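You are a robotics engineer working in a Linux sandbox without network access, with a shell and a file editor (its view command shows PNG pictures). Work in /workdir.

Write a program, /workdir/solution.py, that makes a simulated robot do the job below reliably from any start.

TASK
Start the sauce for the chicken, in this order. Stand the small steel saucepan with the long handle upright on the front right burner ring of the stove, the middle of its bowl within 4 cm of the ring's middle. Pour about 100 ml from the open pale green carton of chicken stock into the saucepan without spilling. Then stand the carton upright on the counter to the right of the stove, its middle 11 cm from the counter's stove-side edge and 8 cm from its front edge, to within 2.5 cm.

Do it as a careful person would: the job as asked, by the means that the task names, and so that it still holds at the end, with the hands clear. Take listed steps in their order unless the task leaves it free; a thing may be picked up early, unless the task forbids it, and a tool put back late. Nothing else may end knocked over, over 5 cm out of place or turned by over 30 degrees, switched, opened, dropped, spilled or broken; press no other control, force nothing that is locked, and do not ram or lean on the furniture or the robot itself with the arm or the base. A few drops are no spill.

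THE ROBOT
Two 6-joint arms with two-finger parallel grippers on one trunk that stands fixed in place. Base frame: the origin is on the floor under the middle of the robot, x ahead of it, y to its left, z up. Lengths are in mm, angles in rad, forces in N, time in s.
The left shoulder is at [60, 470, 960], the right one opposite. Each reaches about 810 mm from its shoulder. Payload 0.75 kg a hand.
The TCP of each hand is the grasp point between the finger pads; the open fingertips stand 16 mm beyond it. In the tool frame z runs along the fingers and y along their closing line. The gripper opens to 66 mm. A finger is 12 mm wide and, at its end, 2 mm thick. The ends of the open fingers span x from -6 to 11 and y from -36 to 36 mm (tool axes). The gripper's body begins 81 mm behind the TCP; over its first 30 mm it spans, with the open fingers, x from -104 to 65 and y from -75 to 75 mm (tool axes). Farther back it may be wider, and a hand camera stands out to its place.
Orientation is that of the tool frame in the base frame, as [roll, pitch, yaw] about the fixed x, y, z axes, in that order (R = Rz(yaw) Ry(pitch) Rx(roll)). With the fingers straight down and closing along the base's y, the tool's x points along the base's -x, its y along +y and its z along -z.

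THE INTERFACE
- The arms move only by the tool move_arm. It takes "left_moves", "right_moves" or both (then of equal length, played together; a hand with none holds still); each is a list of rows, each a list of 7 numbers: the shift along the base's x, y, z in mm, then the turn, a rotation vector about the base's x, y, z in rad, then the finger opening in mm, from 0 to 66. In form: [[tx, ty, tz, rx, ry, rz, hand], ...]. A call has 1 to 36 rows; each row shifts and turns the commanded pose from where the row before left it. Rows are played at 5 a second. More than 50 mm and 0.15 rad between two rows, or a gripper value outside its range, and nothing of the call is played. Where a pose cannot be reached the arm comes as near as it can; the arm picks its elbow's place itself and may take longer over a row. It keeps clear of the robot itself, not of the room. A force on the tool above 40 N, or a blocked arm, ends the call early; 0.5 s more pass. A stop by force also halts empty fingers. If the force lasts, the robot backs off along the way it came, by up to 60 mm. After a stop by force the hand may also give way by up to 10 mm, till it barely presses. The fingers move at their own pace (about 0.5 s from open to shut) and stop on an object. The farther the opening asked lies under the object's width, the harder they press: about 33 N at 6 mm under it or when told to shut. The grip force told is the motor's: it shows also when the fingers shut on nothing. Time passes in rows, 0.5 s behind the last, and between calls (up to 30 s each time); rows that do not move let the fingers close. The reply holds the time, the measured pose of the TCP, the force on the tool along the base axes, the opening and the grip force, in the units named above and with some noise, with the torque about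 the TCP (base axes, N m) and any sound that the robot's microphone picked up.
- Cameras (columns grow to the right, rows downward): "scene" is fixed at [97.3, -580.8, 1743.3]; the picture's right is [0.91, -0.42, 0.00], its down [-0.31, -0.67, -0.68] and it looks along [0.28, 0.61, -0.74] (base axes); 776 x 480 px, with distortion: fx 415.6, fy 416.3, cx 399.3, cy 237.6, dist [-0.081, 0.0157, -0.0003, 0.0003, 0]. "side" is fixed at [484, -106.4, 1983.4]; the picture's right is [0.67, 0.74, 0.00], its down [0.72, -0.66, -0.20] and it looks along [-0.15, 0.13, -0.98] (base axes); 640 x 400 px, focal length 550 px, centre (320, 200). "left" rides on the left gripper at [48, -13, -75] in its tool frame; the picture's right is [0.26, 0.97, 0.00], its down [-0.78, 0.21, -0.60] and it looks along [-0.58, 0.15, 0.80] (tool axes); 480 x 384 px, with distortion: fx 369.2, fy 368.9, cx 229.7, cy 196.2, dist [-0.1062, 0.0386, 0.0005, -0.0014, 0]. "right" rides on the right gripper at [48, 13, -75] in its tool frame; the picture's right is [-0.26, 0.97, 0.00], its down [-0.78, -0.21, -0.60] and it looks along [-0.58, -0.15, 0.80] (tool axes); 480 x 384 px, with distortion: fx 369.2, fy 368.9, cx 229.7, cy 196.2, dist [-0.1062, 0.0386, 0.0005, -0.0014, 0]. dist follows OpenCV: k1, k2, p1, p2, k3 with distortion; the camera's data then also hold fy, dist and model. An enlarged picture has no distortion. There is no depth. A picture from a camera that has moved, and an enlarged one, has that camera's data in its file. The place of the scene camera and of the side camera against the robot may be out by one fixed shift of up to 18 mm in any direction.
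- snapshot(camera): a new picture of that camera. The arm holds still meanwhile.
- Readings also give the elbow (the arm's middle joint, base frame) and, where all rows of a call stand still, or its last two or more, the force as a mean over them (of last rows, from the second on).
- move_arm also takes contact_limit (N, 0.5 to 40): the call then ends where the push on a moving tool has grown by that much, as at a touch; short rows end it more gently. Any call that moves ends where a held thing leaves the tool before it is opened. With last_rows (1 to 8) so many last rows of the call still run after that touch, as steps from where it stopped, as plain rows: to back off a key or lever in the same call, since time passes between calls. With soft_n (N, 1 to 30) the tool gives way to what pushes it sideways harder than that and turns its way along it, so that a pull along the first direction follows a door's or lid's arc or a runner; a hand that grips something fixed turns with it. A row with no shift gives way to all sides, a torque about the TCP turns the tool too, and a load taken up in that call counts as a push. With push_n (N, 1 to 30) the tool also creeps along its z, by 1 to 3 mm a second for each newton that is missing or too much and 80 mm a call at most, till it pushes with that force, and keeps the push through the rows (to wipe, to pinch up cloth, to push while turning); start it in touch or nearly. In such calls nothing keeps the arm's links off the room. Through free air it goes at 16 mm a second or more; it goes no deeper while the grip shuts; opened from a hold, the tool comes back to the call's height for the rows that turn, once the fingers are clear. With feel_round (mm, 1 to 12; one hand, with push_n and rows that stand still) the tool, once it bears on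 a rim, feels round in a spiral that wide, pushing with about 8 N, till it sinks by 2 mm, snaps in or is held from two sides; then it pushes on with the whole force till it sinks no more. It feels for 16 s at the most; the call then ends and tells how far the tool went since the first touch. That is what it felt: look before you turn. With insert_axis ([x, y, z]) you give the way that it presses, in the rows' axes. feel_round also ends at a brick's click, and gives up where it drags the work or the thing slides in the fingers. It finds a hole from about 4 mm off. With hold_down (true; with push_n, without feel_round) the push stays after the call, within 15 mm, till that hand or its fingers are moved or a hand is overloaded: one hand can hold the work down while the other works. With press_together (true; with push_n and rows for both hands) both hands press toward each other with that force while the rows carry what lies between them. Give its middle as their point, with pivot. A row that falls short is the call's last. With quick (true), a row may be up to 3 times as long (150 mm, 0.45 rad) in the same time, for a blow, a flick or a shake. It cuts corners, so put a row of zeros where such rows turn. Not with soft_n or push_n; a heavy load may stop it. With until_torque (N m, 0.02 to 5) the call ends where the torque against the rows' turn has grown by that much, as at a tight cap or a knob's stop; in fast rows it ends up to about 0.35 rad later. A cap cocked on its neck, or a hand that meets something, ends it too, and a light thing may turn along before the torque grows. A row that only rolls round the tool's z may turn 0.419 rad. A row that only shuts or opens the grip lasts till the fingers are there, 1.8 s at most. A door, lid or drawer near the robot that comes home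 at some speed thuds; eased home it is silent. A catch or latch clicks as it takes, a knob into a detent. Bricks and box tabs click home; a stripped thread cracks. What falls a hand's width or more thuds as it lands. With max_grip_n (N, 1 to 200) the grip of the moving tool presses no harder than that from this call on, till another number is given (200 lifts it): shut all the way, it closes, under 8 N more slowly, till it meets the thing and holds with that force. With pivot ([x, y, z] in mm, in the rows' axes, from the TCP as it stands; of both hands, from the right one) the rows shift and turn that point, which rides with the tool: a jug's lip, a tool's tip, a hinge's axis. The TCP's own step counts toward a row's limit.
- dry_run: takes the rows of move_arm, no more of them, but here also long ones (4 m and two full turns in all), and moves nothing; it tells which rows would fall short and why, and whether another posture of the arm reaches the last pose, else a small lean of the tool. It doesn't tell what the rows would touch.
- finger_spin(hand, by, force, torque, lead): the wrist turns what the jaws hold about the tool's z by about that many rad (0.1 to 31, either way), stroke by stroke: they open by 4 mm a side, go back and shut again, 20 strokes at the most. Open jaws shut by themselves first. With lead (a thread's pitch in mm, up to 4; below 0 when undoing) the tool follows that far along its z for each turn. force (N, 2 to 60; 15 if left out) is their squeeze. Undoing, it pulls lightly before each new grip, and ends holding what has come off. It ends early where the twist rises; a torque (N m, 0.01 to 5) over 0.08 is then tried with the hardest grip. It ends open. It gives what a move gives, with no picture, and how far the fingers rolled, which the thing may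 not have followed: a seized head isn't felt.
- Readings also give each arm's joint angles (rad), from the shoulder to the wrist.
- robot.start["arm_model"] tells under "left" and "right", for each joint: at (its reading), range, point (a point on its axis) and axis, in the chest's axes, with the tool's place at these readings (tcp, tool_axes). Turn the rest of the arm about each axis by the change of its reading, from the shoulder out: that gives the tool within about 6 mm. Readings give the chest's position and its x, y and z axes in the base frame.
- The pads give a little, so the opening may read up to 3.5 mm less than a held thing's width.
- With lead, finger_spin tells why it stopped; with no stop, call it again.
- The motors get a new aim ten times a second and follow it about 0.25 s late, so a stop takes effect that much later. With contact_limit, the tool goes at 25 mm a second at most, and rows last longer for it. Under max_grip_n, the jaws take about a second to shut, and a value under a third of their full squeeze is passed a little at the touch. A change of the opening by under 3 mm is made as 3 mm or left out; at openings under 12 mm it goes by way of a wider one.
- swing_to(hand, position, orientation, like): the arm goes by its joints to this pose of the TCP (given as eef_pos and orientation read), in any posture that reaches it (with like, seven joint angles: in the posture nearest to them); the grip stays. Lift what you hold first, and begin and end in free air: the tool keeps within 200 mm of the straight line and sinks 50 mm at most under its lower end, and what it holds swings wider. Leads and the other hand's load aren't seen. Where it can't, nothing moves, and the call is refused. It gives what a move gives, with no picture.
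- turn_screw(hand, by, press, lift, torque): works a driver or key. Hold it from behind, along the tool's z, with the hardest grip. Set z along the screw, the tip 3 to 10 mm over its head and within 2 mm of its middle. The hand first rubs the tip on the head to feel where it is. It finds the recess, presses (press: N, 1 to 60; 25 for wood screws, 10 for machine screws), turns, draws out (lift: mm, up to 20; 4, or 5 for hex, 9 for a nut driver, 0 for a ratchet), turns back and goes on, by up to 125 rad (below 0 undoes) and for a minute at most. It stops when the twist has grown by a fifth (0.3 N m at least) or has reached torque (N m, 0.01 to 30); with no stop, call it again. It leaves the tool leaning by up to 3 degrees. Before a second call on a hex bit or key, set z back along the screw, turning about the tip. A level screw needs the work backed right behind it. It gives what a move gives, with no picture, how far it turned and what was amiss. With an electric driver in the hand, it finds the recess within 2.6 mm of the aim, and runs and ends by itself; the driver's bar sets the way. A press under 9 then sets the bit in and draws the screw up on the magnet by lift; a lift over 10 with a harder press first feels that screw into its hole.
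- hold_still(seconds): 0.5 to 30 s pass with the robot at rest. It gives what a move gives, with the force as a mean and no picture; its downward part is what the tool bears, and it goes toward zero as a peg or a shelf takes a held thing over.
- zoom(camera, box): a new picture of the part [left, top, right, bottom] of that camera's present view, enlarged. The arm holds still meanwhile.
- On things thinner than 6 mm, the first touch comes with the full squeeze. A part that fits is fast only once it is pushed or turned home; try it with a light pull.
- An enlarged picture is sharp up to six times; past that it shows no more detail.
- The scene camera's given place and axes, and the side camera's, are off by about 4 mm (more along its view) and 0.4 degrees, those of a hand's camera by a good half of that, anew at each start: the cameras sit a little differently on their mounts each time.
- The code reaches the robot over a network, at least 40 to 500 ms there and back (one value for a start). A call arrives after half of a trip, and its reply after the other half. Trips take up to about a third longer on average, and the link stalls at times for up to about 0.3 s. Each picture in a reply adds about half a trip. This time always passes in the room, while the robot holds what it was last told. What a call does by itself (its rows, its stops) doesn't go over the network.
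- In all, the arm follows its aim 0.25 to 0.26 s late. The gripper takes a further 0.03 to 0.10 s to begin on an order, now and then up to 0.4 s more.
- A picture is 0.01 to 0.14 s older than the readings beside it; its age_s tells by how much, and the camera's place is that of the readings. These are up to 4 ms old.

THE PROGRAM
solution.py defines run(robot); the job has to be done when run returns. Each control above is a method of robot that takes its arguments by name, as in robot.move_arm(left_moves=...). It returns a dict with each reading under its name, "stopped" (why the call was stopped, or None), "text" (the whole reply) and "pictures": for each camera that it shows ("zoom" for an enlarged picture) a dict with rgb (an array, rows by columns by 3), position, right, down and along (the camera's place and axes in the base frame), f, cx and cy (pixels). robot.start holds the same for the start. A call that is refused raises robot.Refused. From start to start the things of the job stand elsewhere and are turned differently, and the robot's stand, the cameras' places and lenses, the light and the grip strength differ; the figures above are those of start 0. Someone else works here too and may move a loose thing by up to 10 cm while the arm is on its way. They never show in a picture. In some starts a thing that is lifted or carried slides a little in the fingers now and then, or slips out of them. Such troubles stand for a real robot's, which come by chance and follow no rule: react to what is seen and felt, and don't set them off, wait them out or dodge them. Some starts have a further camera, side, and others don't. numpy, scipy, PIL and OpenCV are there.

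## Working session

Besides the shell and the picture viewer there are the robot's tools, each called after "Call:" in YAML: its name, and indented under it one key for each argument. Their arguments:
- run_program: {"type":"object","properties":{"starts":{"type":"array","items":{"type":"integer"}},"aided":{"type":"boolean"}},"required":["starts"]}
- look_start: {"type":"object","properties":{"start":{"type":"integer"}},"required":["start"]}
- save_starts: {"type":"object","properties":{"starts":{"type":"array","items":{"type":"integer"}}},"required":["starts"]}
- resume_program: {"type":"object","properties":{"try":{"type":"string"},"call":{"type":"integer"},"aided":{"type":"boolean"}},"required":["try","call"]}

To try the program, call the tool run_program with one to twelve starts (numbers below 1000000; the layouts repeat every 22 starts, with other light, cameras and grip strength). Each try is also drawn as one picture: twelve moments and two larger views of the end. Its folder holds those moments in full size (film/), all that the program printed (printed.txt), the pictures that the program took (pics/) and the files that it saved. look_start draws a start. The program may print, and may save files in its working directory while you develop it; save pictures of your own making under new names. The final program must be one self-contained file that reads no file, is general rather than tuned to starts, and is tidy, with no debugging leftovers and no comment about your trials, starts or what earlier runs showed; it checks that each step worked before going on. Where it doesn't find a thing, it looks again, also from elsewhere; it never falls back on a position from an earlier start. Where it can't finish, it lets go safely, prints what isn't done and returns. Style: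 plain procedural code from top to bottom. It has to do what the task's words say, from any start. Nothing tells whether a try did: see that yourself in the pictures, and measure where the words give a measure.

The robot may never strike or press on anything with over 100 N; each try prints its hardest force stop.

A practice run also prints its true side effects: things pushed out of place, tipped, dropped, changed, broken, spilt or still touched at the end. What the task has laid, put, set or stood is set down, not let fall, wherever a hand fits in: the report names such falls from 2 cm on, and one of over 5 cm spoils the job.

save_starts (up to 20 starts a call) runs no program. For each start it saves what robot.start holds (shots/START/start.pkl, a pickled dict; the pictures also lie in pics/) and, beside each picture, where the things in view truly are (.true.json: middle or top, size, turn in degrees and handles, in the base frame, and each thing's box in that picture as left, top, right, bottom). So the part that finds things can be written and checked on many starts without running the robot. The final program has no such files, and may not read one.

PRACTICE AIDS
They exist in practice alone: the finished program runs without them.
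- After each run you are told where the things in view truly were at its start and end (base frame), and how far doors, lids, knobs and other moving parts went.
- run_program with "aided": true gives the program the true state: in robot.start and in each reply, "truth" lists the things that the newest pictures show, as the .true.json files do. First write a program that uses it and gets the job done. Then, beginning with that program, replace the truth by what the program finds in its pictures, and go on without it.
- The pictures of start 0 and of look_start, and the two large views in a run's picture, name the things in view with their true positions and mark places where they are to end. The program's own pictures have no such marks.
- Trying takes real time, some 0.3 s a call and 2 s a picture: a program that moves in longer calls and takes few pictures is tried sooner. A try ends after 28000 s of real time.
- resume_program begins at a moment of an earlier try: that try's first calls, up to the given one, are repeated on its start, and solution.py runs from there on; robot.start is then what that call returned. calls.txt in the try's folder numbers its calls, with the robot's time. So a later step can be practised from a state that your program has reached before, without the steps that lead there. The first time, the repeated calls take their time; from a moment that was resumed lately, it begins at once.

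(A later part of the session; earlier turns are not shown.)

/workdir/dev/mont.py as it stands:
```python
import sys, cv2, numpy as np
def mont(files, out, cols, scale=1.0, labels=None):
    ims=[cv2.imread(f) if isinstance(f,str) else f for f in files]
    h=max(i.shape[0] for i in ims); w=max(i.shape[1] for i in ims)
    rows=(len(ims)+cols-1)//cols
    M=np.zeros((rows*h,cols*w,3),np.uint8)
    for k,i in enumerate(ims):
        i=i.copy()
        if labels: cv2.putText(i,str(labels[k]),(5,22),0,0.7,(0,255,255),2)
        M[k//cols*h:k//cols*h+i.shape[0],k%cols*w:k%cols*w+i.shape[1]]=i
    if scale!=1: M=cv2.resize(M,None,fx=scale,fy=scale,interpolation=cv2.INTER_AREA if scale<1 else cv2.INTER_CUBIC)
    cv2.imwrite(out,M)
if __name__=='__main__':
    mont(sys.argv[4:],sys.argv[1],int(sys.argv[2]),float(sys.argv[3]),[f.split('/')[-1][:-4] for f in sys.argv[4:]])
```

Call:
run_program:
  starts: [2]
  aided: true

```text
start 2: the program ran to its end; ended at 179 s after 133 calls; force stops 0; side effects: none; picture: runs/006_start2/film.png
truly, at the start (base frame, mm): small saucepan middle [499.0, 386.0, 962.0], turned 87.0 degrees; front right burner top [510.0, 100.0, 912.0], turned -90.0 degrees; stock carton middle [462.0, -131.0, 1002.0], turned -90.0 degrees; kitchen counter middle [706.0, -1200.0, 949.0], turned -90.0 degrees; chicken breast middle [346.0, -514.0, 935.0]; chicken breast middle [342.0, -383.0, 929.0]; baking sheet middle [419.0, -524.0, 932.0], turned -72.0 degrees; chicken breast middle [455.0, -445.0, 935.0]; grinder head middle [573.0, -427.0, 1051.0], turned to 0.0 degrees (shut 0.0, open 360.0); hot water knob middle [579.0, -348.0, 1173.0], turned to 0.0 degrees (shut 0.0, open 90.0); chicken breast middle [406.0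, -657.0, 938.0]; chicken breast middle [501.0, -599.0, 936.0]; pepper grinder middle [573.0, -427.0, 975.0], turned -38.0 degrees; steel milk jug middle [552.0, -266.0, 998.0], turned -85.0 degrees; drip grid middle [567.0, -249.0, 955.0], turned -90.0 degrees; drip tray middle [567.0, -249.0, 934.0], turned -90.0 degrees
truly, at the end (base frame, mm): small saucepan middle [493.0, 294.0, 962.0], turned 86.0 degrees; front right burner top [510.0, 100.0, 912.0], turned -90.0 degrees; stock carton middle [462.0, -131.0, 1002.0], turned -90.0 degrees; kitchen counter middle [706.0, -1200.0, 949.0], turned -90.0 degrees; chicken breast middle [346.0, -514.0, 935.0]; chicken breast middle [342.0, -383.0, 929.0]; upright spoon rest middle [690.0, 300.0, 999.0], turned -90.0 degrees; wooden spatula middle [714.0, 300.0, 1082.0], turned -90.0 degrees; carton cap middle [400.0, -50.0, 918.0], turned -90.0 degrees; baking sheet middle [419.0, -524.0, 932.0], turned -72.0 degrees; chicken breast middle [455.0, -445.0, 935.0]; chicken breast middle [406.0, -657.0, 938.0]; glass pot lid middle [775.0, 90.0, 1048.0], turned -90.0 degrees; steel pot middle [775.0, 90.0, 970.0], turned -70.0 degrees; chicken breast middle [501.0, -599.0, 936.0]; blue dish towel middle [287.0, 72.0, 681.0], its own corners [[279.0, 169.0, 528.0], [255.0, -19.0, 528.0], [295.0, 15.0, 533.0], [312.0, 132.0, 525.0]], 10% lying open
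truly, parts that move: grinder head turns from 0 (shut) to 360 (open) degrees: 0 at the start, 0 to 0 on the way, 0 at the end; hot water knob turns from 0 (shut) to 90 (open) degrees: 0 at the start, 0 to 0 on the way, 0 at the end; espresso power button slides from 0 (shut) to 2 (open) mm: -0 at the start, -0 to -0 on the way, -0 at the end; coffee button slides from 0 (shut) to 2 (open) mm: -0 at the start, -0 to -0 on the way, -0 at the end; oven temperature dial turns from 0 (shut) to 300 (open) degrees: 0 at the start, 0 to 0 on the way, 0 at the end; oven door turns from 0 (shut) to 88 (open) degrees: -0 at the start, -0 to -0 on the way, -0 at the end
7.0]]}
    [-0.5 -0.1 32.7] [ 0.16  0.98 -1.03]
   TRUE 37 {'name': 'small saucepan', 'centre': [498.0, 332.0, 984.0], 'yaw': 88.0, 'tilt': 9, 'foot_top_z': [908.0, 1060.0], 'handles': [[500.0, 424.0, 1035.0]]}
r110 p45 width 11.7 32.9
   TRUE 53 {'name': 'small saucepan', 'centre': [495.0, 321.0, 960.0], 'yaw': 88.0, 'tilt': 5, 'foot_top_z': [895.0, 1026.0], 'handles': [[497.0, 423.0, 988.0]]}
    [-0.6 -1.5 19.8] [ 0.48  2.48 -0.46]
   TRUE 56 {'name': 'small saucepan', 'centre': [494.0, 320.0, 980.0], 'yaw': 88.0, 'tilt': 4, 'foot_top_z': [918.0, 1041.0], 'handles': [[498.0, 421.0, 1009.0]]}
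r105 deep width 8.1 33.1
   TRUE 71 {'name': 'small saucepan', 'centre': [495.0, 316.0, 962.0], 'yaw': 87.0, 'tilt': 0, 'foot_top_z': [912.0, 1011.0], 'handles': [[500.0, 415.0, 997.0]]}
    [ 1.  -0.6 30.8] [0.35 1.07 0.23]
   TRUE 74 {'name': 'small saucepan', 'centre': [496.0, 320.0, 992.0], 'yaw': 88.0, 'tilt': 13, 'foot_top_z': [907.0, 1076.0], 'handles': [[499.0, 409.0, 1048.0]]}
STOP 86 stopped in row 4 (left hand): the force on the tool changed by as much as was asked; the commanded pose now lies on the row's line, as far along as the tool got
TEXT 86 ["stopped in row 4 (left hand): the force on the tool changed by as much as was asked; the commanded pose now lies on the row's line, as far along as the tool got"]
r100 p45 deep width 0.0 25.8
   TRUE 88 {'name': 'small saucepan', 'centre': [493.0, 313.0, 962.0], 'yaw': 90.0, 'tilt': 0, 'foot_top_z': [912.0, 1011.0], 'handles': [[493.0, 413.0, 997.0]]}
    [ 2.5 -1.  29.3] [ 0.01  1.14 -0.04]
   TRUE 91 {'name': 'small saucepan', 'centre': [493.0, 313.0, 962.0], 'yaw': 90.0, 'tilt': 0, 'foot_top_z': [912.0, 1011.0], 'handles': [[493.0, 413.0, 997.0]]}
rim width 2.7 32.9
   TRUE 107 {'name': 'small saucepan', 'centre': [490.0, 315.0, 962.0], 'yaw': 91.0, 'tilt': 0, 'foot_top_z': [912.0, 1012.0], 'handles': [[489.0, 414.0, 998.0]]}
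    [-1.  -0.2 29.2] [0.8  1.37 0.01]
   TRUE 110 {'name': 'small saucepan', 'centre': [487.0, 315.0, 985.0], 'yaw': 91.0, 'tilt': 4, 'foot_top_z': [930.0, 1041.0], 'handles': [[488.0, 415.0, 1021.0]]}
rim lean width 6.6 32.8
   TRUE 125 {'name': 'small saucepan', 'centre': [486.0, 313.0, 962.0], 'yaw': 91.0, 'tilt': 0, 'foot_top_z': [912.0, 1012.0], 'handles': [[484.0, 412.0, 998.0]]}
    [ 0.7  1.2 24.5] [1.04 2.59 0.97]
   TRUE 128 {'name': 'small saucepan', 'centre': [492.0, 307.0, 969.0], 'yaw': 87.0, 'tilt': 10, 'foot_top_z': [891.0, 1047.0], 'handles': [[502.0, 410.0, 992.0]]}
```

```bash
cd /workdir && ls && wc -l src/* dev/*.py && cat src/p1_core.py
```

```text
__pycache__
dev
pics
runs
shots
solution.py
src
start0
  236 src/p1_core.py
   89 src/p2_motion.py
  187 src/p3_vision.py
   88 src/p4_plan.py
   83 dev/base.py
   21 dev/e1.py
   18 dev/e2.py
   54 dev/e3.py
   26 dev/e4.py
   57 dev/geo.py
   14 dev/mont.py
    8 dev/pics.py
   30 dev/shim.py
   12 dev/summ.py
   31 dev/t1.py
   18 dev/t2.py
    7 dev/t3.py
    8 dev/t3b.py
   52 dev/vis.py
 1039 total
"""Saucepan onto the front right ring, 100 ml of stock into it, carton onto the counter.

Lengths are in mm, angles in rad. Poses are 4 x 4 matrices in the robot's base frame.
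"""
import itertools

import cv2
import numpy as np
from scipy.ndimage import gaussian_filter1d
from scipy.optimize import least_squares
from scipy.spatial.transform import Rotation

DEG = np.pi / 180
X, Y, Z = np.eye(3)

# The arm: link lengths, and the joint ranges from the shoulder to the wrist.
SHOULDER = {"left": np.array([60., 470., 960.]), "right": np.array([60., -470., 960.])}
UPPER_ARM, FOREARM, HAND, ELBOW_BEND = 305.9, 300., 200., 0.196
JOINT_LOW = np.array([-3.05, -1.81, 0.30, -3.05, -1.83, -3.05])
JOINT_HIGH = np.array([3.05, 1.22, 3.10, 3.05, 2.19, 3.05])
OPEN = 66.

# Balls (x, y, z, radius) that cover the hand, in its tool frame.
FINGER_BALLS = np.array([(2, s * y, z, r) for s in (-1, 1)
                         for y, z, r in ((35, 9, 7), (42, -25, 13), (52, -60, 20))])
PALM_BALLS = np.array([(0, -55, -98, 21), (0, 55, -98, 21), (0, -28, -110, 27), (0, 28, -110, 27),
                       (50, -13, -85, 16), (50, 13, -85, 16), (-80, 0, -108, 30),
                       (-45, 0, -125, 22), (0, 0, -155, 40), (0, 0, -205, 48)])

# The saucepan: origin under the middle of its bowl, x along the handle.
PAN_RADIUS, PAN_HEIGHT, HANDLE_END, HANDLE_RADIUS = 77., 85., 243., 8.5
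HANDLE_GRIP = 125.

# The carton: origin under its middle, x along its wide faces, which the fingers hold.
CARTON_HALF, CARTON_HEIGHT = np.array([45., 29.]), 165.
SPOUT_TOP, SPOUT_RADIUS = 177., 11.

# The stove: origin in the middle of the front right ring, x to the back, y to the left.
WORKTOP = 912.
RINGS = ((0, 0, 103.5), (0, 0, 62), (0, 367, 83.5), (0, 367, 49.5), (262, 386, 73.5),
         (262, 386, 43.5))

# Room to keep clear of, round the stove: middle x, y, half sizes x, y, rounding, low, high.
WORKTOP_BLOCK = np.array([(200, 0, 375, 2000, 0, -900, 0)])
KEEP_OUT = np.array([
    (400, 180, 310, 390, 0, 388, 900),      # microwave
    (60, 30, 0, 0, 30, 440, 900),           # its handle
    (400, -340, 321, 130, 0, 0, 325),       # espresso machine
    (77, -356, 0, 0, 67, 185, 337),         # its head
    (42, -366, 0, 12, 34, 0, 130),          # its jug
    (100, -349, 0, 10, 108, 0, 45),         # its tray
    (267, -10, 0, 40, 105, 0, 150),         # back right ring
    (200, 195, 0, 0, 60, 0, 390),           # utensil rest
    (0, -950, 260, 520, 0, 0, 45),          # things on the right counter
    (300, -950, 270, 460, 0, 0, 260),
    (300, 900, 380, 300, 0, 0, 70),         # things on the left counter
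    (400, 900, 300, 300, 0, 0, 400)])

state = {}


class Trouble(Exception):
    """The job cannot be carried on."""


# ---------------------------------------------------------------- geometry

def unit(v):
    v = np.asarray(v, float)
    return v / np.maximum(np.linalg.norm(v, axis=-1, keepdims=True), 1e-9)


def wrap(angle):
    return (angle + np.pi) % (2 * np.pi) - np.pi


def pose(place=(0, 0, 0), turn=(0, 0, 0)):
    """The pose with this origin and this rotation vector."""
    result = np.eye(4)
    result[:3, :3] = cv2.Rodrigues(np.array(turn, float))[0]
    result[:3, 3] = place
    return result


def turn(vector):
    return pose(turn=vector)


def standing(x, y, yaw, z=WORKTOP):
    return pose((x, y, z), Z * yaw)


def yaw_of(where):
    return np.arctan2(where[1, 0], where[0, 0])


def apply(where, points):
    return np.asarray(points, float) @ where[:3, :3].T + where[:3, 3]


def step_between(a, b):
    """Shift and rotation vector, along the base axes, that lead from pose a to pose b."""
    return b[:3, 3] - a[:3, 3], Rotation.from_matrix(b[:3, :3] @ a[:3, :3].T).as_rotvec()


def stepped(where, shift, spin):
    return pose(where[:3, 3] + shift, spin) @ pose(-where[:3, 3]) @ where


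def line_of_poses(a, b, mm=25., rad=0.1):
    """Evenly spaced poses after a, up to b."""
    shift, spin = step_between(a, b)
    n = int(np.ceil(max(np.linalg.norm(shift) / mm, np.linalg.norm(spin) / rad, 1e-3)))
    return [stepped(a, shift * k / n, spin * k / n) for k in range(1, n + 1)]


def through(poses, mm=25., rad=0.1):
    return [p for a, b in zip(poses, poses[1:]) for p in line_of_poses(a, b, mm, rad)]


# ---------------------------------------------------------------- reach and clearance

def tool_pose(hand, q):
    return (pose(SHOULDER[hand], Z * q[0]) @ turn(Y * (q[1] + ELBOW_BEND))
            @ pose(Z * UPPER_ARM, Y * (q[2] - ELBOW_BEND)) @ pose(Z * FOREARM, Z * q[3])
            @ turn(Y * q[4]) @ pose(Z * HAND, Z * q[5]))


def joints_for(hand, tool, near=None):
    """Joint angles for a tool pose, on the wrist's branch nearest to `near`; None out of reach."""
    wrist = tool[:3, 3] - HAND * tool[:3, 2] - SHOULDER[hand]
    d = np.linalg.norm(wrist)
    if not 130 < d < UPPER_ARM + FOREARM - 2:
        return None
    heading, lean = np.arctan2(wrist[1], wrist[0]), np.arccos(wrist[2] / d)
    upper = lean - np.arccos((UPPER_ARM ** 2 + d * d - FOREARM ** 2) / (2 * UPPER_ARM * d))
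    fore = lean + np.arccos((FOREARM ** 2 + d * d - UPPER_ARM ** 2) / (2 * FOREARM * d))
    m = (turn(Z * heading) @ turn(Y * fore))[:3, :3].T @ tool[:3, :3]
    q = np.array([heading, upper - ELBOW_BEND, fore - upper + ELBOW_BEND,
                  np.arctan2(m[1, 2], m[0, 2]), np.arccos(np.clip(m[2, 2], -1, 1)),
                  np.arctan2(m[2, 1], -m[2, 0])])
    if near is not None:
        flipped = q * [1, 1, 1, 1, -1, 1] + [0, 0, 0, np.pi, 0, np.pi]
        q = near + min(wrap(q - near), wrap(flipped - near), key=lambda v: v @ v)
    return q if (q > JOINT_LOW).all() and (q < JOINT_HIGH).all() else None


def joints_along(hand, path, q=None):
    """Joint angles along a path; None if it leaves the reach or whirls the wrist round."""
    result = []
    for tool in path:
        after = joints_for(hand, tool, q)
        if after is None or (q is not None and np.abs(after - q).max() > 0.6):
            return None
        result.append(after)
        q = after
    return np.array(result)


def ease(qs):
    """How far (rad) postures stay from the joints' ends, the full stretch and a straight wrist."""
    return min((qs - JOINT_LOW).min(), (JOINT_HIGH - qs).min(), np.abs(qs[:, 4]).min())


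def placed_balls(where, balls):
    return np.column_stack([apply(where, balls[:, :3]), balls[:, 3]])


def arm_balls(hand, q, fingers=True):
    tool = tool_pose(hand, q)
    elbow = apply(pose(SHOULDER[hand], Z * q[0]) @ turn(Y * (q[1] + ELBOW_BEND)), Z * UPPER_ARM)
    forearm = np.linspace(apply(tool, -Z * HAND), elbow, 6)[1:]
    balls = np.vstack([PALM_BALLS, FINGER_BALLS]) if fingers else PALM_BALLS
    return np.vstack([placed_balls(tool, balls), np.column_stack([forearm, np.full(5, 42)])])


def handle_height(along):
    return 85. + (along - 182.) * 0.13


def handle_balls():
    return np.array([(r, 0, handle_height(r), 10) for r in np.linspace(90, HANDLE_END - 5, 8)])


def pan_balls():
    bowl = [(42 * np.cos(a), 42 * np.sin(a), 42, 36) for a in np.arange(8) * np.pi / 4]
    return np.vstack([bowl, handle_balls()])


def carton_balls():
    body = [(x, y, z, 14) for x in (-34, 0, 34) for y in (-18, 18) for z in np.linspace(11, 154, 6)]
    return np.array(body + [(0, 0, SPOUT_TOP - 10, 15)])


def pan_blocks(pan):
    handle = [(x, 0, 0, 0, 12, z - 12, z + 10) for x, _, z, _ in handle_balls()]
    return pan, np.array([(0, 0, 0, 0, PAN_RADIUS, 0, PAN_HEIGHT)] + handle)


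def carton_blocks(carton):
    return carton, np.array([(0, 0, *CARTON_HALF, 0, 0, CARTON_HEIGHT),
                             (0, 0, 0, 0, 14, 0, SPOUT_TOP)])


def room_blocks(worktop=True):
    return state["stove"], np.vstack([KEEP_OUT, WORKTOP_BLOCK]) if worktop else KEEP_OUT


def robot_blocks():
    """The trunk's top, and the foot of each arm."""
    feet = [(x, y, 0, 0, 85, 800, 1000) for x, y, _ in SHOULDER.values()]
    return np.eye(4), np.array(feet + [(-100, 0, 290, 650, 0, 0, 845)])


def clearance(balls, obstacles):
    """The least gap between balls and obstacles, each of which is a pose and its blocks."""
    least = np.inf
    for where, blocks in obstacles:
        p = apply(np.linalg.inv(where), balls[:, :3])[:, None]
        d = np.abs(p[..., :2] - blocks[:, :2]) - blocks[:, 2:4]
        flat = np.linalg.norm(np.maximum(d, 0), axis=-1) + np.minimum(d.max(-1), 0) - blocks[:, 4]
        high = np.maximum(blocks[:, 5] - p[..., 2], p[..., 2] - blocks[:, 6])
        gap = (np.hypot(np.maximum(flat, 0), np.maximum(high, 0))
               + np.minimum(np.maximum(flat, high), 0))
        least = min(least, (gap - balls[:, 3:]).min())
    return least


def arm_clearance(hand, qs, obstacles, fingers=True):
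    return clearance(np.vstack([arm_balls(hand, q, fingers) for q in qs]), obstacles)


def load_clearance(places, balls, obstacles):
    return clearance(np.vstack([placed_balls(p, balls) for p in places]), obstacles)
```

```bash
cd /workdir && cat src/p2_motion.py src/p3_vision.py
```

```text
# ---------------------------------------------------------------- moving

def tool_now(hand):
    reading = state["reading"]
    spin = Rotation.from_euler("xyz", reading[hand + "_orientation"]).as_rotvec()
    return pose(reading[hand + "_eef_pos"], spin)


def joints_now(hand):
    q = np.delete(np.array(state["reading"][hand + "_joint angles"], float), 2)
    return q * [-1, 1, 1, -1, 1, -1] if hand == "left" else q


def opening_now(hand):
    return state["reading"][hand + "_gripper_width"]


def play(hand, steps, **options):
    """Play (shift, turn) steps; False if the robot stopped before their end."""
    rows = [[*map(float, shift), *map(float, spin), state["grip"][hand]] for shift, spin in steps]
    for first in range(0, len(rows), 36):
        moves = {hand + "_moves": rows[first:first + 36]}
        state["reading"] = state["robot"].move_arm(**moves, **options)
        if state["reading"]["stopped"]:
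            return False
    return True


def rest(hand, rows=1, **options):
    return play(hand, [(np.zeros(3), np.zeros(3))] * rows, **options)


def move(hand, poses, mm=25., rad=0.1, **options):
    """Go in straight lines through the poses; False if the robot stopped on the way."""
    path = [tool_now(hand)]
    path += through(path + list(poses), mm, rad)
    return play(hand, [step_between(a, b) for a, b in zip(path, path[1:])], **options)


def settle(hand, tool, within=1.5, tries=3):
    """Take out what the soft joints lag behind a pose."""
    for _ in range(tries):
        shift, spin = step_between(tool_now(hand), tool)
        miss = np.linalg.norm(shift)
        if (miss < within and np.linalg.norm(spin) < 0.008) or miss > 30:
            break
        spin *= min(1, 0.1 / max(np.linalg.norm(spin), 1e-6))
        play(hand, [(0.7 * shift, 0.7 * spin), (np.zeros(3), np.zeros(3))])


def set_grip(hand, opening, **options):
    state["grip"][hand] = float(opening)
    rest(hand, 3, **options)
    return opening_now(hand)


def surroundings():
    things = [blocks(state[name]) for name, blocks in (("pan", pan_blocks), ("carton", carton_blocks))
              if state.get(name) is not None]
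    return [room_blocks(), robot_blocks()] + things


def home_joints(heading=0., roll=0.):
    return np.array([heading, -0.85, 2.0, 0., 1.9, roll])


def travel(hand, goal):
    """Take the empty hand to the posture `goal` through free air, drawing back first if need be."""
    start, obstacles = joints_now(hand), surroundings()
    risen = [joints_for(hand, pose(Z * 60) @ tool_pose(hand, q), q) for q in (start, goal)]
    leaving = [[]] + [[q] for q in (risen[0], home_joints(start[0], start[5])) if q is not None]
    coming = [[]] + [[q] for q in (risen[1], home_joints(goal[0], goal[5])) if q is not None]
    best = None
    for first, last in itertools.product(leaving, coming):
        stops = [start] + first + last + [goal]
        qs = np.vstack([np.linspace(a, b, int(np.abs(b - a).max() / 0.06) + 2)[1:]
                        for a, b in zip(stops, stops[1:])])
        gaps = np.array([clearance(arm_balls(hand, q), obstacles) for q in qs])
        merit = min(gaps.min(), 40) - 0.05 * np.maximum(40 - gaps, 0).sum() - 0.05 * len(qs)
        if best is None or merit > best[0]:
            best = merit, qs, gaps
    _, qs, gaps = best
    if gaps.min() < min(0, gaps[0] - 3):
        raise Trouble(f"there is no free way for the {hand} hand")
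    if not move(hand, [tool_pose(hand, q) for q in qs[::-2][::-1]], mm=48., rad=0.14):
        raise Trouble(f"the {hand} hand met something on its way")
    settle(hand, tool_pose(hand, goal), within=6., tries=1)


# ---------------------------------------------------------------- pictures

def camera_pose(picture):
    u, _, vt = np.linalg.svd(np.column_stack([picture[k] for k in ("right", "down", "along")]))
    result = pose(picture["position"])
    result[:3, :3] = u @ vt
    return result


def to_pixels(view, seen):
    """Pixels of points that are given in the camera's own frame."""
    x, y = np.moveaxis(np.clip(seen[..., :2] / np.maximum(seen[..., 2:], 5), -1.5, 1.5), -1, 0)
    k1, k2, p1, p2, k3 = view.get("dist", np.zeros(5))
    r2 = x * x + y * y
    k = 1 + r2 * (k1 + r2 * (k2 + r2 * k3))
    u = x * k + 2 * p1 * x * y + p2 * (r2 + 2 * x * x)
    v = y * k + p1 * (r2 + 2 * y * y) + 2 * p2 * x * y
    return np.stack([view["cx"] + view["f"] * u, view["cy"] + view.get("fy", view["f"]) * v], -1) - 0.5


def project(view, points, eye=None):
    return to_pixels(view, apply(np.linalg.inv(view["eye"] if eye is None else eye), points))


def sample(image, pixels):
    """The image's values at any array of pixel places; zero outside it."""
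    flat = np.asarray(pixels, np.float32).reshape(-1, 2)
    padded = np.pad(flat, ((0, -len(flat) % 2048), (0, 0))).reshape(-1, 2048, 2)
    values = cv2.remap(image, padded, None, cv2.INTER_LINEAR).reshape(-1, *image.shape[2:])
    return values[:len(flat)].reshape(*pixels.shape[:-1], *image.shape[2:])


def finger_hull(side, opening):
    inner = opening / 2 - 3
    return np.array([(x, side * (inner + y), z) for z, xs, ys in
                     ((19, (-8, 12), (0, 9)), (-45, (-24, 26), (0, 36))) for x in xs for y in ys])


def as_view(camera, picture):
    """A picture with its camera's pose, and the part of it that the fingers leave free."""
    view = dict(picture, eye=state["shift"][camera] @ camera_pose(picture), camera=camera)
    view["image"] = cv2.GaussianBlur(picture["rgb"].astype(np.float32), (0, 0), 0.8)
    view["free"] = np.ones(picture["rgb"].shape[:2], np.float32)
    view["pivot"] = view["eye"][:3, 3]
    if camera in SHOULDER:
        view["tool"] = camera_pose(picture) @ np.linalg.inv(state["given mount"][camera])
        view["eye"] = view["tool"] @ state["mount"][camera]
        view["pivot"] = view["tool"][:3, 3]
        for side in (-1, 1):
            hull = project(view, apply(view["tool"], finger_hull(side, opening_now(camera))))
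            cv2.fillConvexPoly(view["free"], cv2.convexHull(hull.astype(np.int32)), 0)
    return view


def look(camera, points=None):
    """A new picture; with points, an enlarged one of the part that holds them."""
    robot = state["robot"]
    if points is not None:
        whole = robot.start["pictures"][camera]
        eye = (tool_now(camera) @ state["mount"][camera] if camera in SHOULDER
               else state["shift"][camera] @ camera_pose(whole))
        pixels, size = project(whole, points, eye), whole["rgb"].shape[1::-1]
        low, high = np.clip(pixels.min(0), 0, size), np.clip(pixels.max(0), 0, size)
        if (high - low).min() > 20:
            reply = robot.zoom(camera=camera, box=[int(v) for v in (*low, *high)])
            return as_view(camera, reply["pictures"]["zoom"])
    return as_view(camera, robot.snapshot(camera=camera)["pictures"][camera])


def turned_eye(view, error):
    """Where the camera is if what carries it is truly turned by `error` from its reading."""
    return pose(view["pivot"], error) @ pose(-view["pivot"]) @ view["eye"]


def line(a, b, n):
    return np.array(a, float) + np.linspace(0.04, 0.96, n)[:, None] * np.subtract(b, a)


def circle(centre, radius, n):
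    t = np.linspace(0, 2 * np.pi, n, endpoint=False)
    return np.array(centre, float) + radius * np.column_stack([np.cos(t), np.sin(t), 0 * t])


def trace(view, pixels, reach, ridge):
    """Search across a drawn curve for the edge, or the thin bright line, that it stands for."""
    normal = unit(np.gradient(pixels, axis=0)) @ [[0, 1], [-1, 0]]
    offsets = np.arange(-reach - 3, reach + 3.1, 0.5)
    across = pixels[:, None] + offsets[:, None] * normal[:, None]
    colour, free = sample(view["image"], across), sample(view["free"], across) > 0.99
    if ridge:
        grey = colour.mean(-1)
        strength = 2 * np.maximum(grey[:, 6:-6] - np.maximum(grey[:, :-12], grey[:, 12:]), 0)
    else:
        strength = np.linalg.norm(colour[:, 8:-4] - colour[:, 4:-8], axis=-1)
    strength, offsets = np.sqrt(strength) * (free[:, :-12] & free[:, 12:]), offsets[6:-6]
    backed = strength + 2 * gaussian_filter1d(strength, 2, axis=0, mode="nearest")
    best = np.clip((backed * np.exp(-0.25 * (offsets / reach) ** 2)).argmax(1), 1, len(offsets) - 2)
    before, peak, after = (strength[np.arange(len(best)), best + k] for k in (-1, 0, 1))
    fine = np.clip(0.5 * (after - before) / np.maximum(2 * peak - before - after, 1e-3), -1, 1)
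    in_view = free[:, free.shape[1] // 2]
    found = pixels + normal * (offsets[best] + 0.5 * fine)[:, None]
    return found, normal, np.clip(peak ** 2 / 12 - 0.3, 0, 1) * in_view, in_view


def fit_curves(view, curves, into_camera, x, expected, spread, reaches, ridge=False):
    """Fit the parameters x so that a model's curves lie on the picture's edges.

    curves(x) lists the model's curves, into_camera(x) is the pose that takes them into the
    camera's frame. Gives x, how many points lie on an edge, and their share of those in view.
    """
    for reach in reaches:
        drawn = curves(x)
        traced = [trace(view, to_pixels(view, apply(into_camera(x), c)), reach, ridge) for c in drawn]
        found, normal, weight, in_view = map(np.concatenate, zip(*traced))
        points = np.vstack(drawn)

        def gaps(x):
            return ((to_pixels(view, apply(into_camera(x), points)) - found) * normal).sum(1)

        for scale in np.maximum(reach / np.array([2, 4, 4]), 0.6):
            trust = 0.5 * weight / np.hypot(1, gaps(x) / scale) / max(1, reach / 4)
            x = least_squares(lambda x: np.r_[trust * gaps(x), (x - expected) / spread], x,
                              x_scale=spread, max_nfev=4).x
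    on_edge = ((np.abs(gaps(x)) < 1.5) & (weight > 0.3)).sum()
    return x, on_edge, on_edge / max(in_view.sum(), 1)


def carton_curves(eye):
    """The carton's outline as seen from a point of its own frame, and the spout's mouth."""
    corners = CARTON_HALF * [(1, 1), (-1, 1), (-1, -1), (1, -1)]
    facing = [eye[1] > CARTON_HALF[1], eye[0] < -CARTON_HALF[0],
              eye[1] < -CARTON_HALF[1], eye[0] > CARTON_HALF[0]]
    curves = [circle((0, 0, SPOUT_TOP), SPOUT_RADIUS, 24)] if eye[2] > SPOUT_TOP + 15 else []
    for k in range(4):
        a, b = corners[k], corners[(k + 1) % 4]
        if facing[k]:
            curves.append(line((*a, 0), (*b, 0), 12))
        if facing[k] != (eye[2] > CARTON_HEIGHT):
            curves.append(line((*a, CARTON_HEIGHT), (*b, CARTON_HEIGHT), 24))
        if facing[k] != facing[k - 1]:
            curves.append(line((*a, 0), (*a, CARTON_HEIGHT), 40))
    return curves


def fit_standing(view, curves_from, where, error, spread, reaches):
    """Fit an upright thing's pose and the turn `error` of the hand that looks at it."""
    def into_camera(x):
        return np.linalg.inv(turned_eye(view, x[4:])) @ pose(x[:3], Z * x[3])

    def curves(x):
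        return curves_from(np.linalg.inv(into_camera(x))[:3, 3])

    start = np.r_[where[:3, 3], yaw_of(where), error]
    x, count, share = fit_curves(view, curves, into_camera, start, start, np.array(spread), reaches)
    return pose(x[:3], Z * x[3]), x[4:], count, share


def as_read(tool, error):
    """The reading at which a hand that is turned by `error` truly has this pose."""
    return stepped(tool, np.zeros(3), -error)


def plan_view(hand, target, headings, slopes, distances, obstacles=(), aim=(0.03, -0.12)):
    """A posture from which the hand's camera looks at a point; earlier choices are preferred."""
    obstacles = surroundings() + list(obstacles)
    centred = turn(np.cross(unit((*aim, 1)), Z)) @ np.linalg.inv(state["mount"][hand])
    options = []
    for (i, heading), (j, slope), (k, distance) in itertools.product(*map(enumerate, (headings, slopes, distances))):
        for roll in np.arange(-5, 7) * np.pi / 6:
            eye = pose(target, Z * heading) @ turn(Y * (np.pi / 2 + slope)) @ pose(-Z * distance, Z * (roll + np.pi / 2))
            q = joints_for(hand, eye @ centred)
            if q is not None:
                options.append((0.3 * (i + j + k) + 0.15 * abs(roll) + 6 * max(0, 0.25 - ease(q[None])), q))
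    for _, q in sorted(options, key=lambda option: option[0]):
        if arm_clearance(hand, [q], obstacles) > 28:
            return q
    return None


def begin(robot):
    state.clear()
    state.update(robot=robot, reading=robot.start, grip=dict.fromkeys(SHOULDER, OPEN),
                 shift={camera: np.eye(4) for camera in robot.start["pictures"]})
    mounts = {hand: np.linalg.inv(tool_now(hand)) @ camera_pose(robot.start["pictures"][hand]) for hand in SHOULDER}
    state.update({"given mount": mounts, "mount": dict(mounts)})
```

```bash
cd /workdir && cat src/p4_plan.py dev/mk.sh dev/shim.py dev/e3.py dev/pics.py
```

```text
# ---------------------------------------------------------------- choosing grips and ways

def handle_grip(pitch, roll, flip):
    """The tool's pose in the pan's frame, leaning towards the bowl and round the handle."""
    return (pose((HANDLE_GRIP, 0, handle_height(HANDLE_GRIP)), X * roll)
            @ turn(Y * (np.pi + pitch)) @ turn(Z * flip))


def pan_way(pan, place, yaw, lead):
    """Poses of the lifted pan on its way; with lead 1 it turns first, with -1 last."""
    start = yaw_of(pan)
    way = []
    for s in np.linspace(0, 1, 17):
        turned, moved = np.clip([s + lead * min(s, 1 - s), s - lead * min(s, 1 - s)], 0, 1)
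        x, y = pan[:2, 3] + moved * (place - pan[:2, 3])
        way.append(standing(x, y, start + turned * (yaw - start), WORKTOP + 25))
    return way


def plan_pan_move(pan, place, yaws, hands=("left", "right"), grips=None):
    """The easiest hand, grip and way that take the pan to `place` with its handle at one of `yaws`."""
    others = [robot_blocks(), carton_blocks(state["carton"])]
    start, ways = yaw_of(pan), []
    for (yaw, cost), lead in itertools.product(yaws, (0, 1, -1)):
        for end in start + (yaw - start) % (2 * np.pi) - np.array([0, 2 * np.pi]):
            way = pan_way(pan, place, end, lead)
            gap = load_clearance(way, pan_balls(), others + [room_blocks(False)])
            if abs(end - start) < 4.2 and gap > 12:
                ways.append((cost + 0.1 * abs(end - start) + max(0, 45 - gap) / 30, way))
    if grips is None:
        grips = [(handle_grip(pitch * DEG, roll * DEG, flip), (abs(pitch) + 1.5 * abs(roll)) / 60 + flip / 8)
                 for pitch, roll, flip in itertools.product((0, 15, 30, 45, 55, -15, -30),
                                                            (0, -15, 15, -30, 30), (0, np.pi))]
    options = [(way_cost + grip_cost, hand, grip, way) for hand in hands for grip, grip_cost in grips
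               if joints_for(hand, pose(Z * 55) @ pan @ grip) is not None for way_cost, way in ways]
    best = (np.inf, None)
    for cost, hand, grip, way in sorted(options, key=lambda option: option[0]):
        if cost >= best[0]:
            break
        if joints_for(hand, pose(Z * 20) @ way[-1] @ grip) is None:
            continue
        path = [pose(Z * 55) @ pan, pan] + way + [pose(-Z * 25) @ way[-1], pose(Z * 20) @ way[-1]]
        qs = joints_along(hand, [p @ grip for p in path])
        if qs is None:
            continue
        gap = arm_clearance(hand, qs, others + [room_blocks()])
        cost += 8 * max(0, 0.25 - ease(qs)) + max(0, 35 - gap) / 15
        if gap > 10 and cost < best[0]:
            best = cost, (hand, grip, way)
    return best


def carton_grip(pitch, along, height):
    """The tool's pose in the carton's frame, pointing along it and down by `pitch`."""
    return pose((along, 0, height), Y * (np.pi / 2 + pitch))


def pouring_grip():
    return carton_grip(18 * DEG, -12, 100)


def tilted_carton(pan, stance, tilt):
    """The carton's pose at a tilt to one side; from 55 degrees on its lip is over the pan."""
    heading, side, short = stance
    angles = np.array([0, 25, 45, 55, 65, 80]) * DEG
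    back = np.interp(tilt, angles, [125, 85, 38, 27, 25, 25])
    height = np.interp(tilt, angles, [212, 212, 200, 186, 174, 160])
    return (standing(*pan[:2, 3], heading) @ pose((-short, side * back, height), X * side * tilt)
            @ pose((0, side * SPOUT_RADIUS, -SPOUT_TOP)))


def plan_pour(pan, grip):
    """The stances from which the carton can pour, with their costs, the easiest first."""
    obstacles = [room_blocks(), robot_blocks(), pan_blocks(pan)]
    options = []
    for stance in itertools.product(np.arange(-60, 125, 6) * DEG, (1, -1), (0, 12, 22)):
        places = [tilted_carton(pan, stance, tilt * DEG) for tilt in range(0, 106, 7)]
        qs = joints_along("right", [p @ grip for p in places])
        if qs is None:
            continue
        gap = min(arm_clearance("right", qs, obstacles),
                  load_clearance(places, carton_balls(), obstacles))
        if gap > 6:
            cost = 8 * max(0, 0.35 - ease(qs)) + max(0, 25 - gap) / 8 + stance[2] / 15
            options.append((cost, stance))
    return sorted(options)


#!/bin/bash
# usage: mk.sh experiment.py
cd /workdir; cat src/p1_core.py src/p2_motion.py src/p3*.py src/p4_plan.py "$@" dev/shim.py > solution.py; python3 -m py_compile solution.py
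import pickle, traceback
np.set_printoptions(precision=2, suppress=True, linewidth=200)
LOG=[]
class Spy:
    def __init__(s,r): s.r=r; s.start=r.start; s.Refused=r.Refused; s.truth={}; s.note(r.start); s.n=0
    def note(s,x):
        for t in x.get('truth') or []: s.truth[t['name']]=t
    def __getattr__(s,k):
        def f(**kw):
            x=getattr(s.r,k)(**kw); s.note(x); s.n+=1
            if x.get('stopped'): print('STOP',s.n,x['stopped'])
            extra=[l for l in x['text'].split('\n') if not l.startswith(('left','right','chest','t:','taken','truth')) and 'times' not in l]
            if extra: print('TEXT',s.n,extra)
            LOG.append(dict(n=s.n,call=k,kw=kw,reply=x,tag=state.get('tag'),reading=state.get('reading') and {a:b for a,b in state['reading'].items() if a not in('pictures','truth','text')},
                            st={a:state[a] for a in ('stove','pan','carton','mount','shift') if a in state}))
            return x
        return f
def true_pose(name):
    t=state['robot'].truth[name]
    if name=='front right burner': return standing(*t['top'][:2],0)
    y=t['yaw']*DEG
    if name=='small saucepan': return standing(t['centre'][0]-83*np.cos(y),t['centre'][1]-83*np.sin(y),y)
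    return standing(*t['centre'][:2],y+np.pi,914)
def show(*names):
    for n in names: print('   TRUE',state['robot'].n,{k:v for k,v in state['robot'].truth[n].items() if k not in('box','size')})
_run=run
def run(robot):
    spy=Spy(robot)
    try: _run(spy)
    finally: pickle.dump(dict(start=robot.start,log=LOG),open('log.pkl','wb'))
def tag(t): state['tag']=t
def run(robot):
    begin(robot)
    state.update(stove=true_pose('front right burner'),pan=true_pose('small saucepan'),carton=true_pose('stock carton'))
    pan=state['pan']; B=state['stove'][:2,3]
    cost,(hand,grip,way)=plan_pan_move(pan,B,[(a*DEG,0) for a in (90,110,130,150,170,185)])
    travel(hand,joints_for(hand,pose(Z*55)@pan@grip)); settle(hand,pose(Z*55)@pan@grip)
    tag('pan above'); look(hand)
    move(hand,[pan@grip],mm=12); settle(hand,pan@grip)
    tag('pan at'); look(hand)
    print('width',set_grip(hand,0),state['reading'][hand+'_grasp_force'])
    tag('pan held'); look(hand); show('small saucepan')
    move(hand,[way[0]@grip],mm=8); print(tool_now(hand)[:3,3],(way[0]@grip)[:3,3],state['reading'][hand+'_wrist_force'])
    tag('pan lifted'); look(hand); show('small saucepan')
    move(hand,[w@grip for w in way],mm=20,rad=.12)
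    tag('pan carried'); look(hand); show('small saucepan'); print(opening_now(hand))
    look('scene',apply(state['stove'],[(-200,-150,0),(150,250,200)]))
    end=pose(-Z*25)@way[-1]
    for k in range(6):
        move(hand,[pose(-Z*6)@tool_now(hand)],mm=3); print(tool_now(hand)[:3,3],(end@grip)[2,3],state['reading'][hand+'_wrist_force'])
        if tool_now(hand)[2,3]<(end@grip)[2,3]: break
    tag('pan down'); look(hand); show('small saucepan')
    set_grip(hand,50); move(hand,[pose(Z*45)@tool_now(hand)])
    tag('pan left'); look(hand); show('small saucepan'); state['pan']=true_pose('small saucepan')
    set_grip(hand,66)
    travel(hand,home_joints())
    # carton
    h='right'; carton=state['carton']; G1=carton_grip(50*DEG,10,137); err=np.zeros(3)
    tag('carton')
    offs=[(-75,40,85),(-50,22,72),(-5,0,55)]
    travel(h,joints_for(h,carton@pose(offs[0])@G1))
    for i,o in enumerate(offs):
        T=as_read(carton@pose(o)@G1,err); move(h,[T]); settle(h,T)
        v=look(h); s=.05 if i==0 else .012
        carton,err,n,sh=fit_standing(v,carton_curves,carton,err,[10,10,6,.03,s,s,s/2],(25,16,10,6,3,2) if i==0 else (12,6,3,2))
        print(i,carton[:3,3],yaw_of(carton)/DEG,err/DEG,n,sh)
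        if i==1:
            for g in (44,22,66): set_grip(h,g); look(h)
    state['mount'][h]=state['mount'][h]
    carton=carton@pose((0,2.5,0))
    for z in (55,40,0):
        T=as_read(carton@pose((0,0,z))@G1,err); move(h,[T],mm=6); settle(h,T); print(z,step_between(T,tool_now(h))[0]); look(h); show('stock carton')
    print('width',set_grip(h,0),state['reading'][h+'_grasp_force']); look(h); show('stock carton')
    held=np.linalg.inv(carton)@tool_now(h)
    stage=state['stove']@standing(-100,-262,35*DEG,2)
    up=pose(Z*20)
    move(h,[up@carton@held],mm=6); look(h); show('stock carton'); print(tool_now(h)[:3,3],(up@carton@held)[:3,3],state['reading'][h+'_wrist_force'])
    move(h,[up@pose((-40,0,0))@carton@held,up@stage@held],mm=10,rad=.07); look(h); show('stock carton')
    move(h,[stage@held],mm=4); look(h); show('stock carton'); print(tool_now(h)[:3,3],(stage@held)[:3,3],state['reading'][h+'_wrist_force'])
    set_grip(h,66); look(h); show('stock carton')
    here=tool_now(h)@np.linalg.inv(G1); G2=pouring_grip()
    move(h,[here@G2],mm=6,rad=.05); settle(h,here@G2); look(h); show('stock carton'); print(joints_now(h))
    print('width',set_grip(h,0),state['reading'][h+'_grasp_force']); look(h); show('stock carton')
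    look('scene',apply(state['stove'],[(-250,-450,0),(100,100,200)]))
import sys,pickle; sys.path.insert(0,'/workdir/dev')
from mont import mont
def load(run):
    import glob
    d=glob.glob(f'/workdir/runs/{run}*')[0]; return pickle.load(open(d+'/log.pkl','rb'))
if __name__=='__main__':
    L=load(sys.argv[1])['log']; ns=eval(sys.argv[2]); P=[x for x in L if x['reply'].get('pictures') and x['n'] in ns]
    mont([list(x['reply']['pictures'].values())[0]['rgb'][...,::-1] for x in P],'/workdir/dev/m1.png',int(sys.argv[3]),float(sys.argv[4]),[x['n'] for x in P])
```

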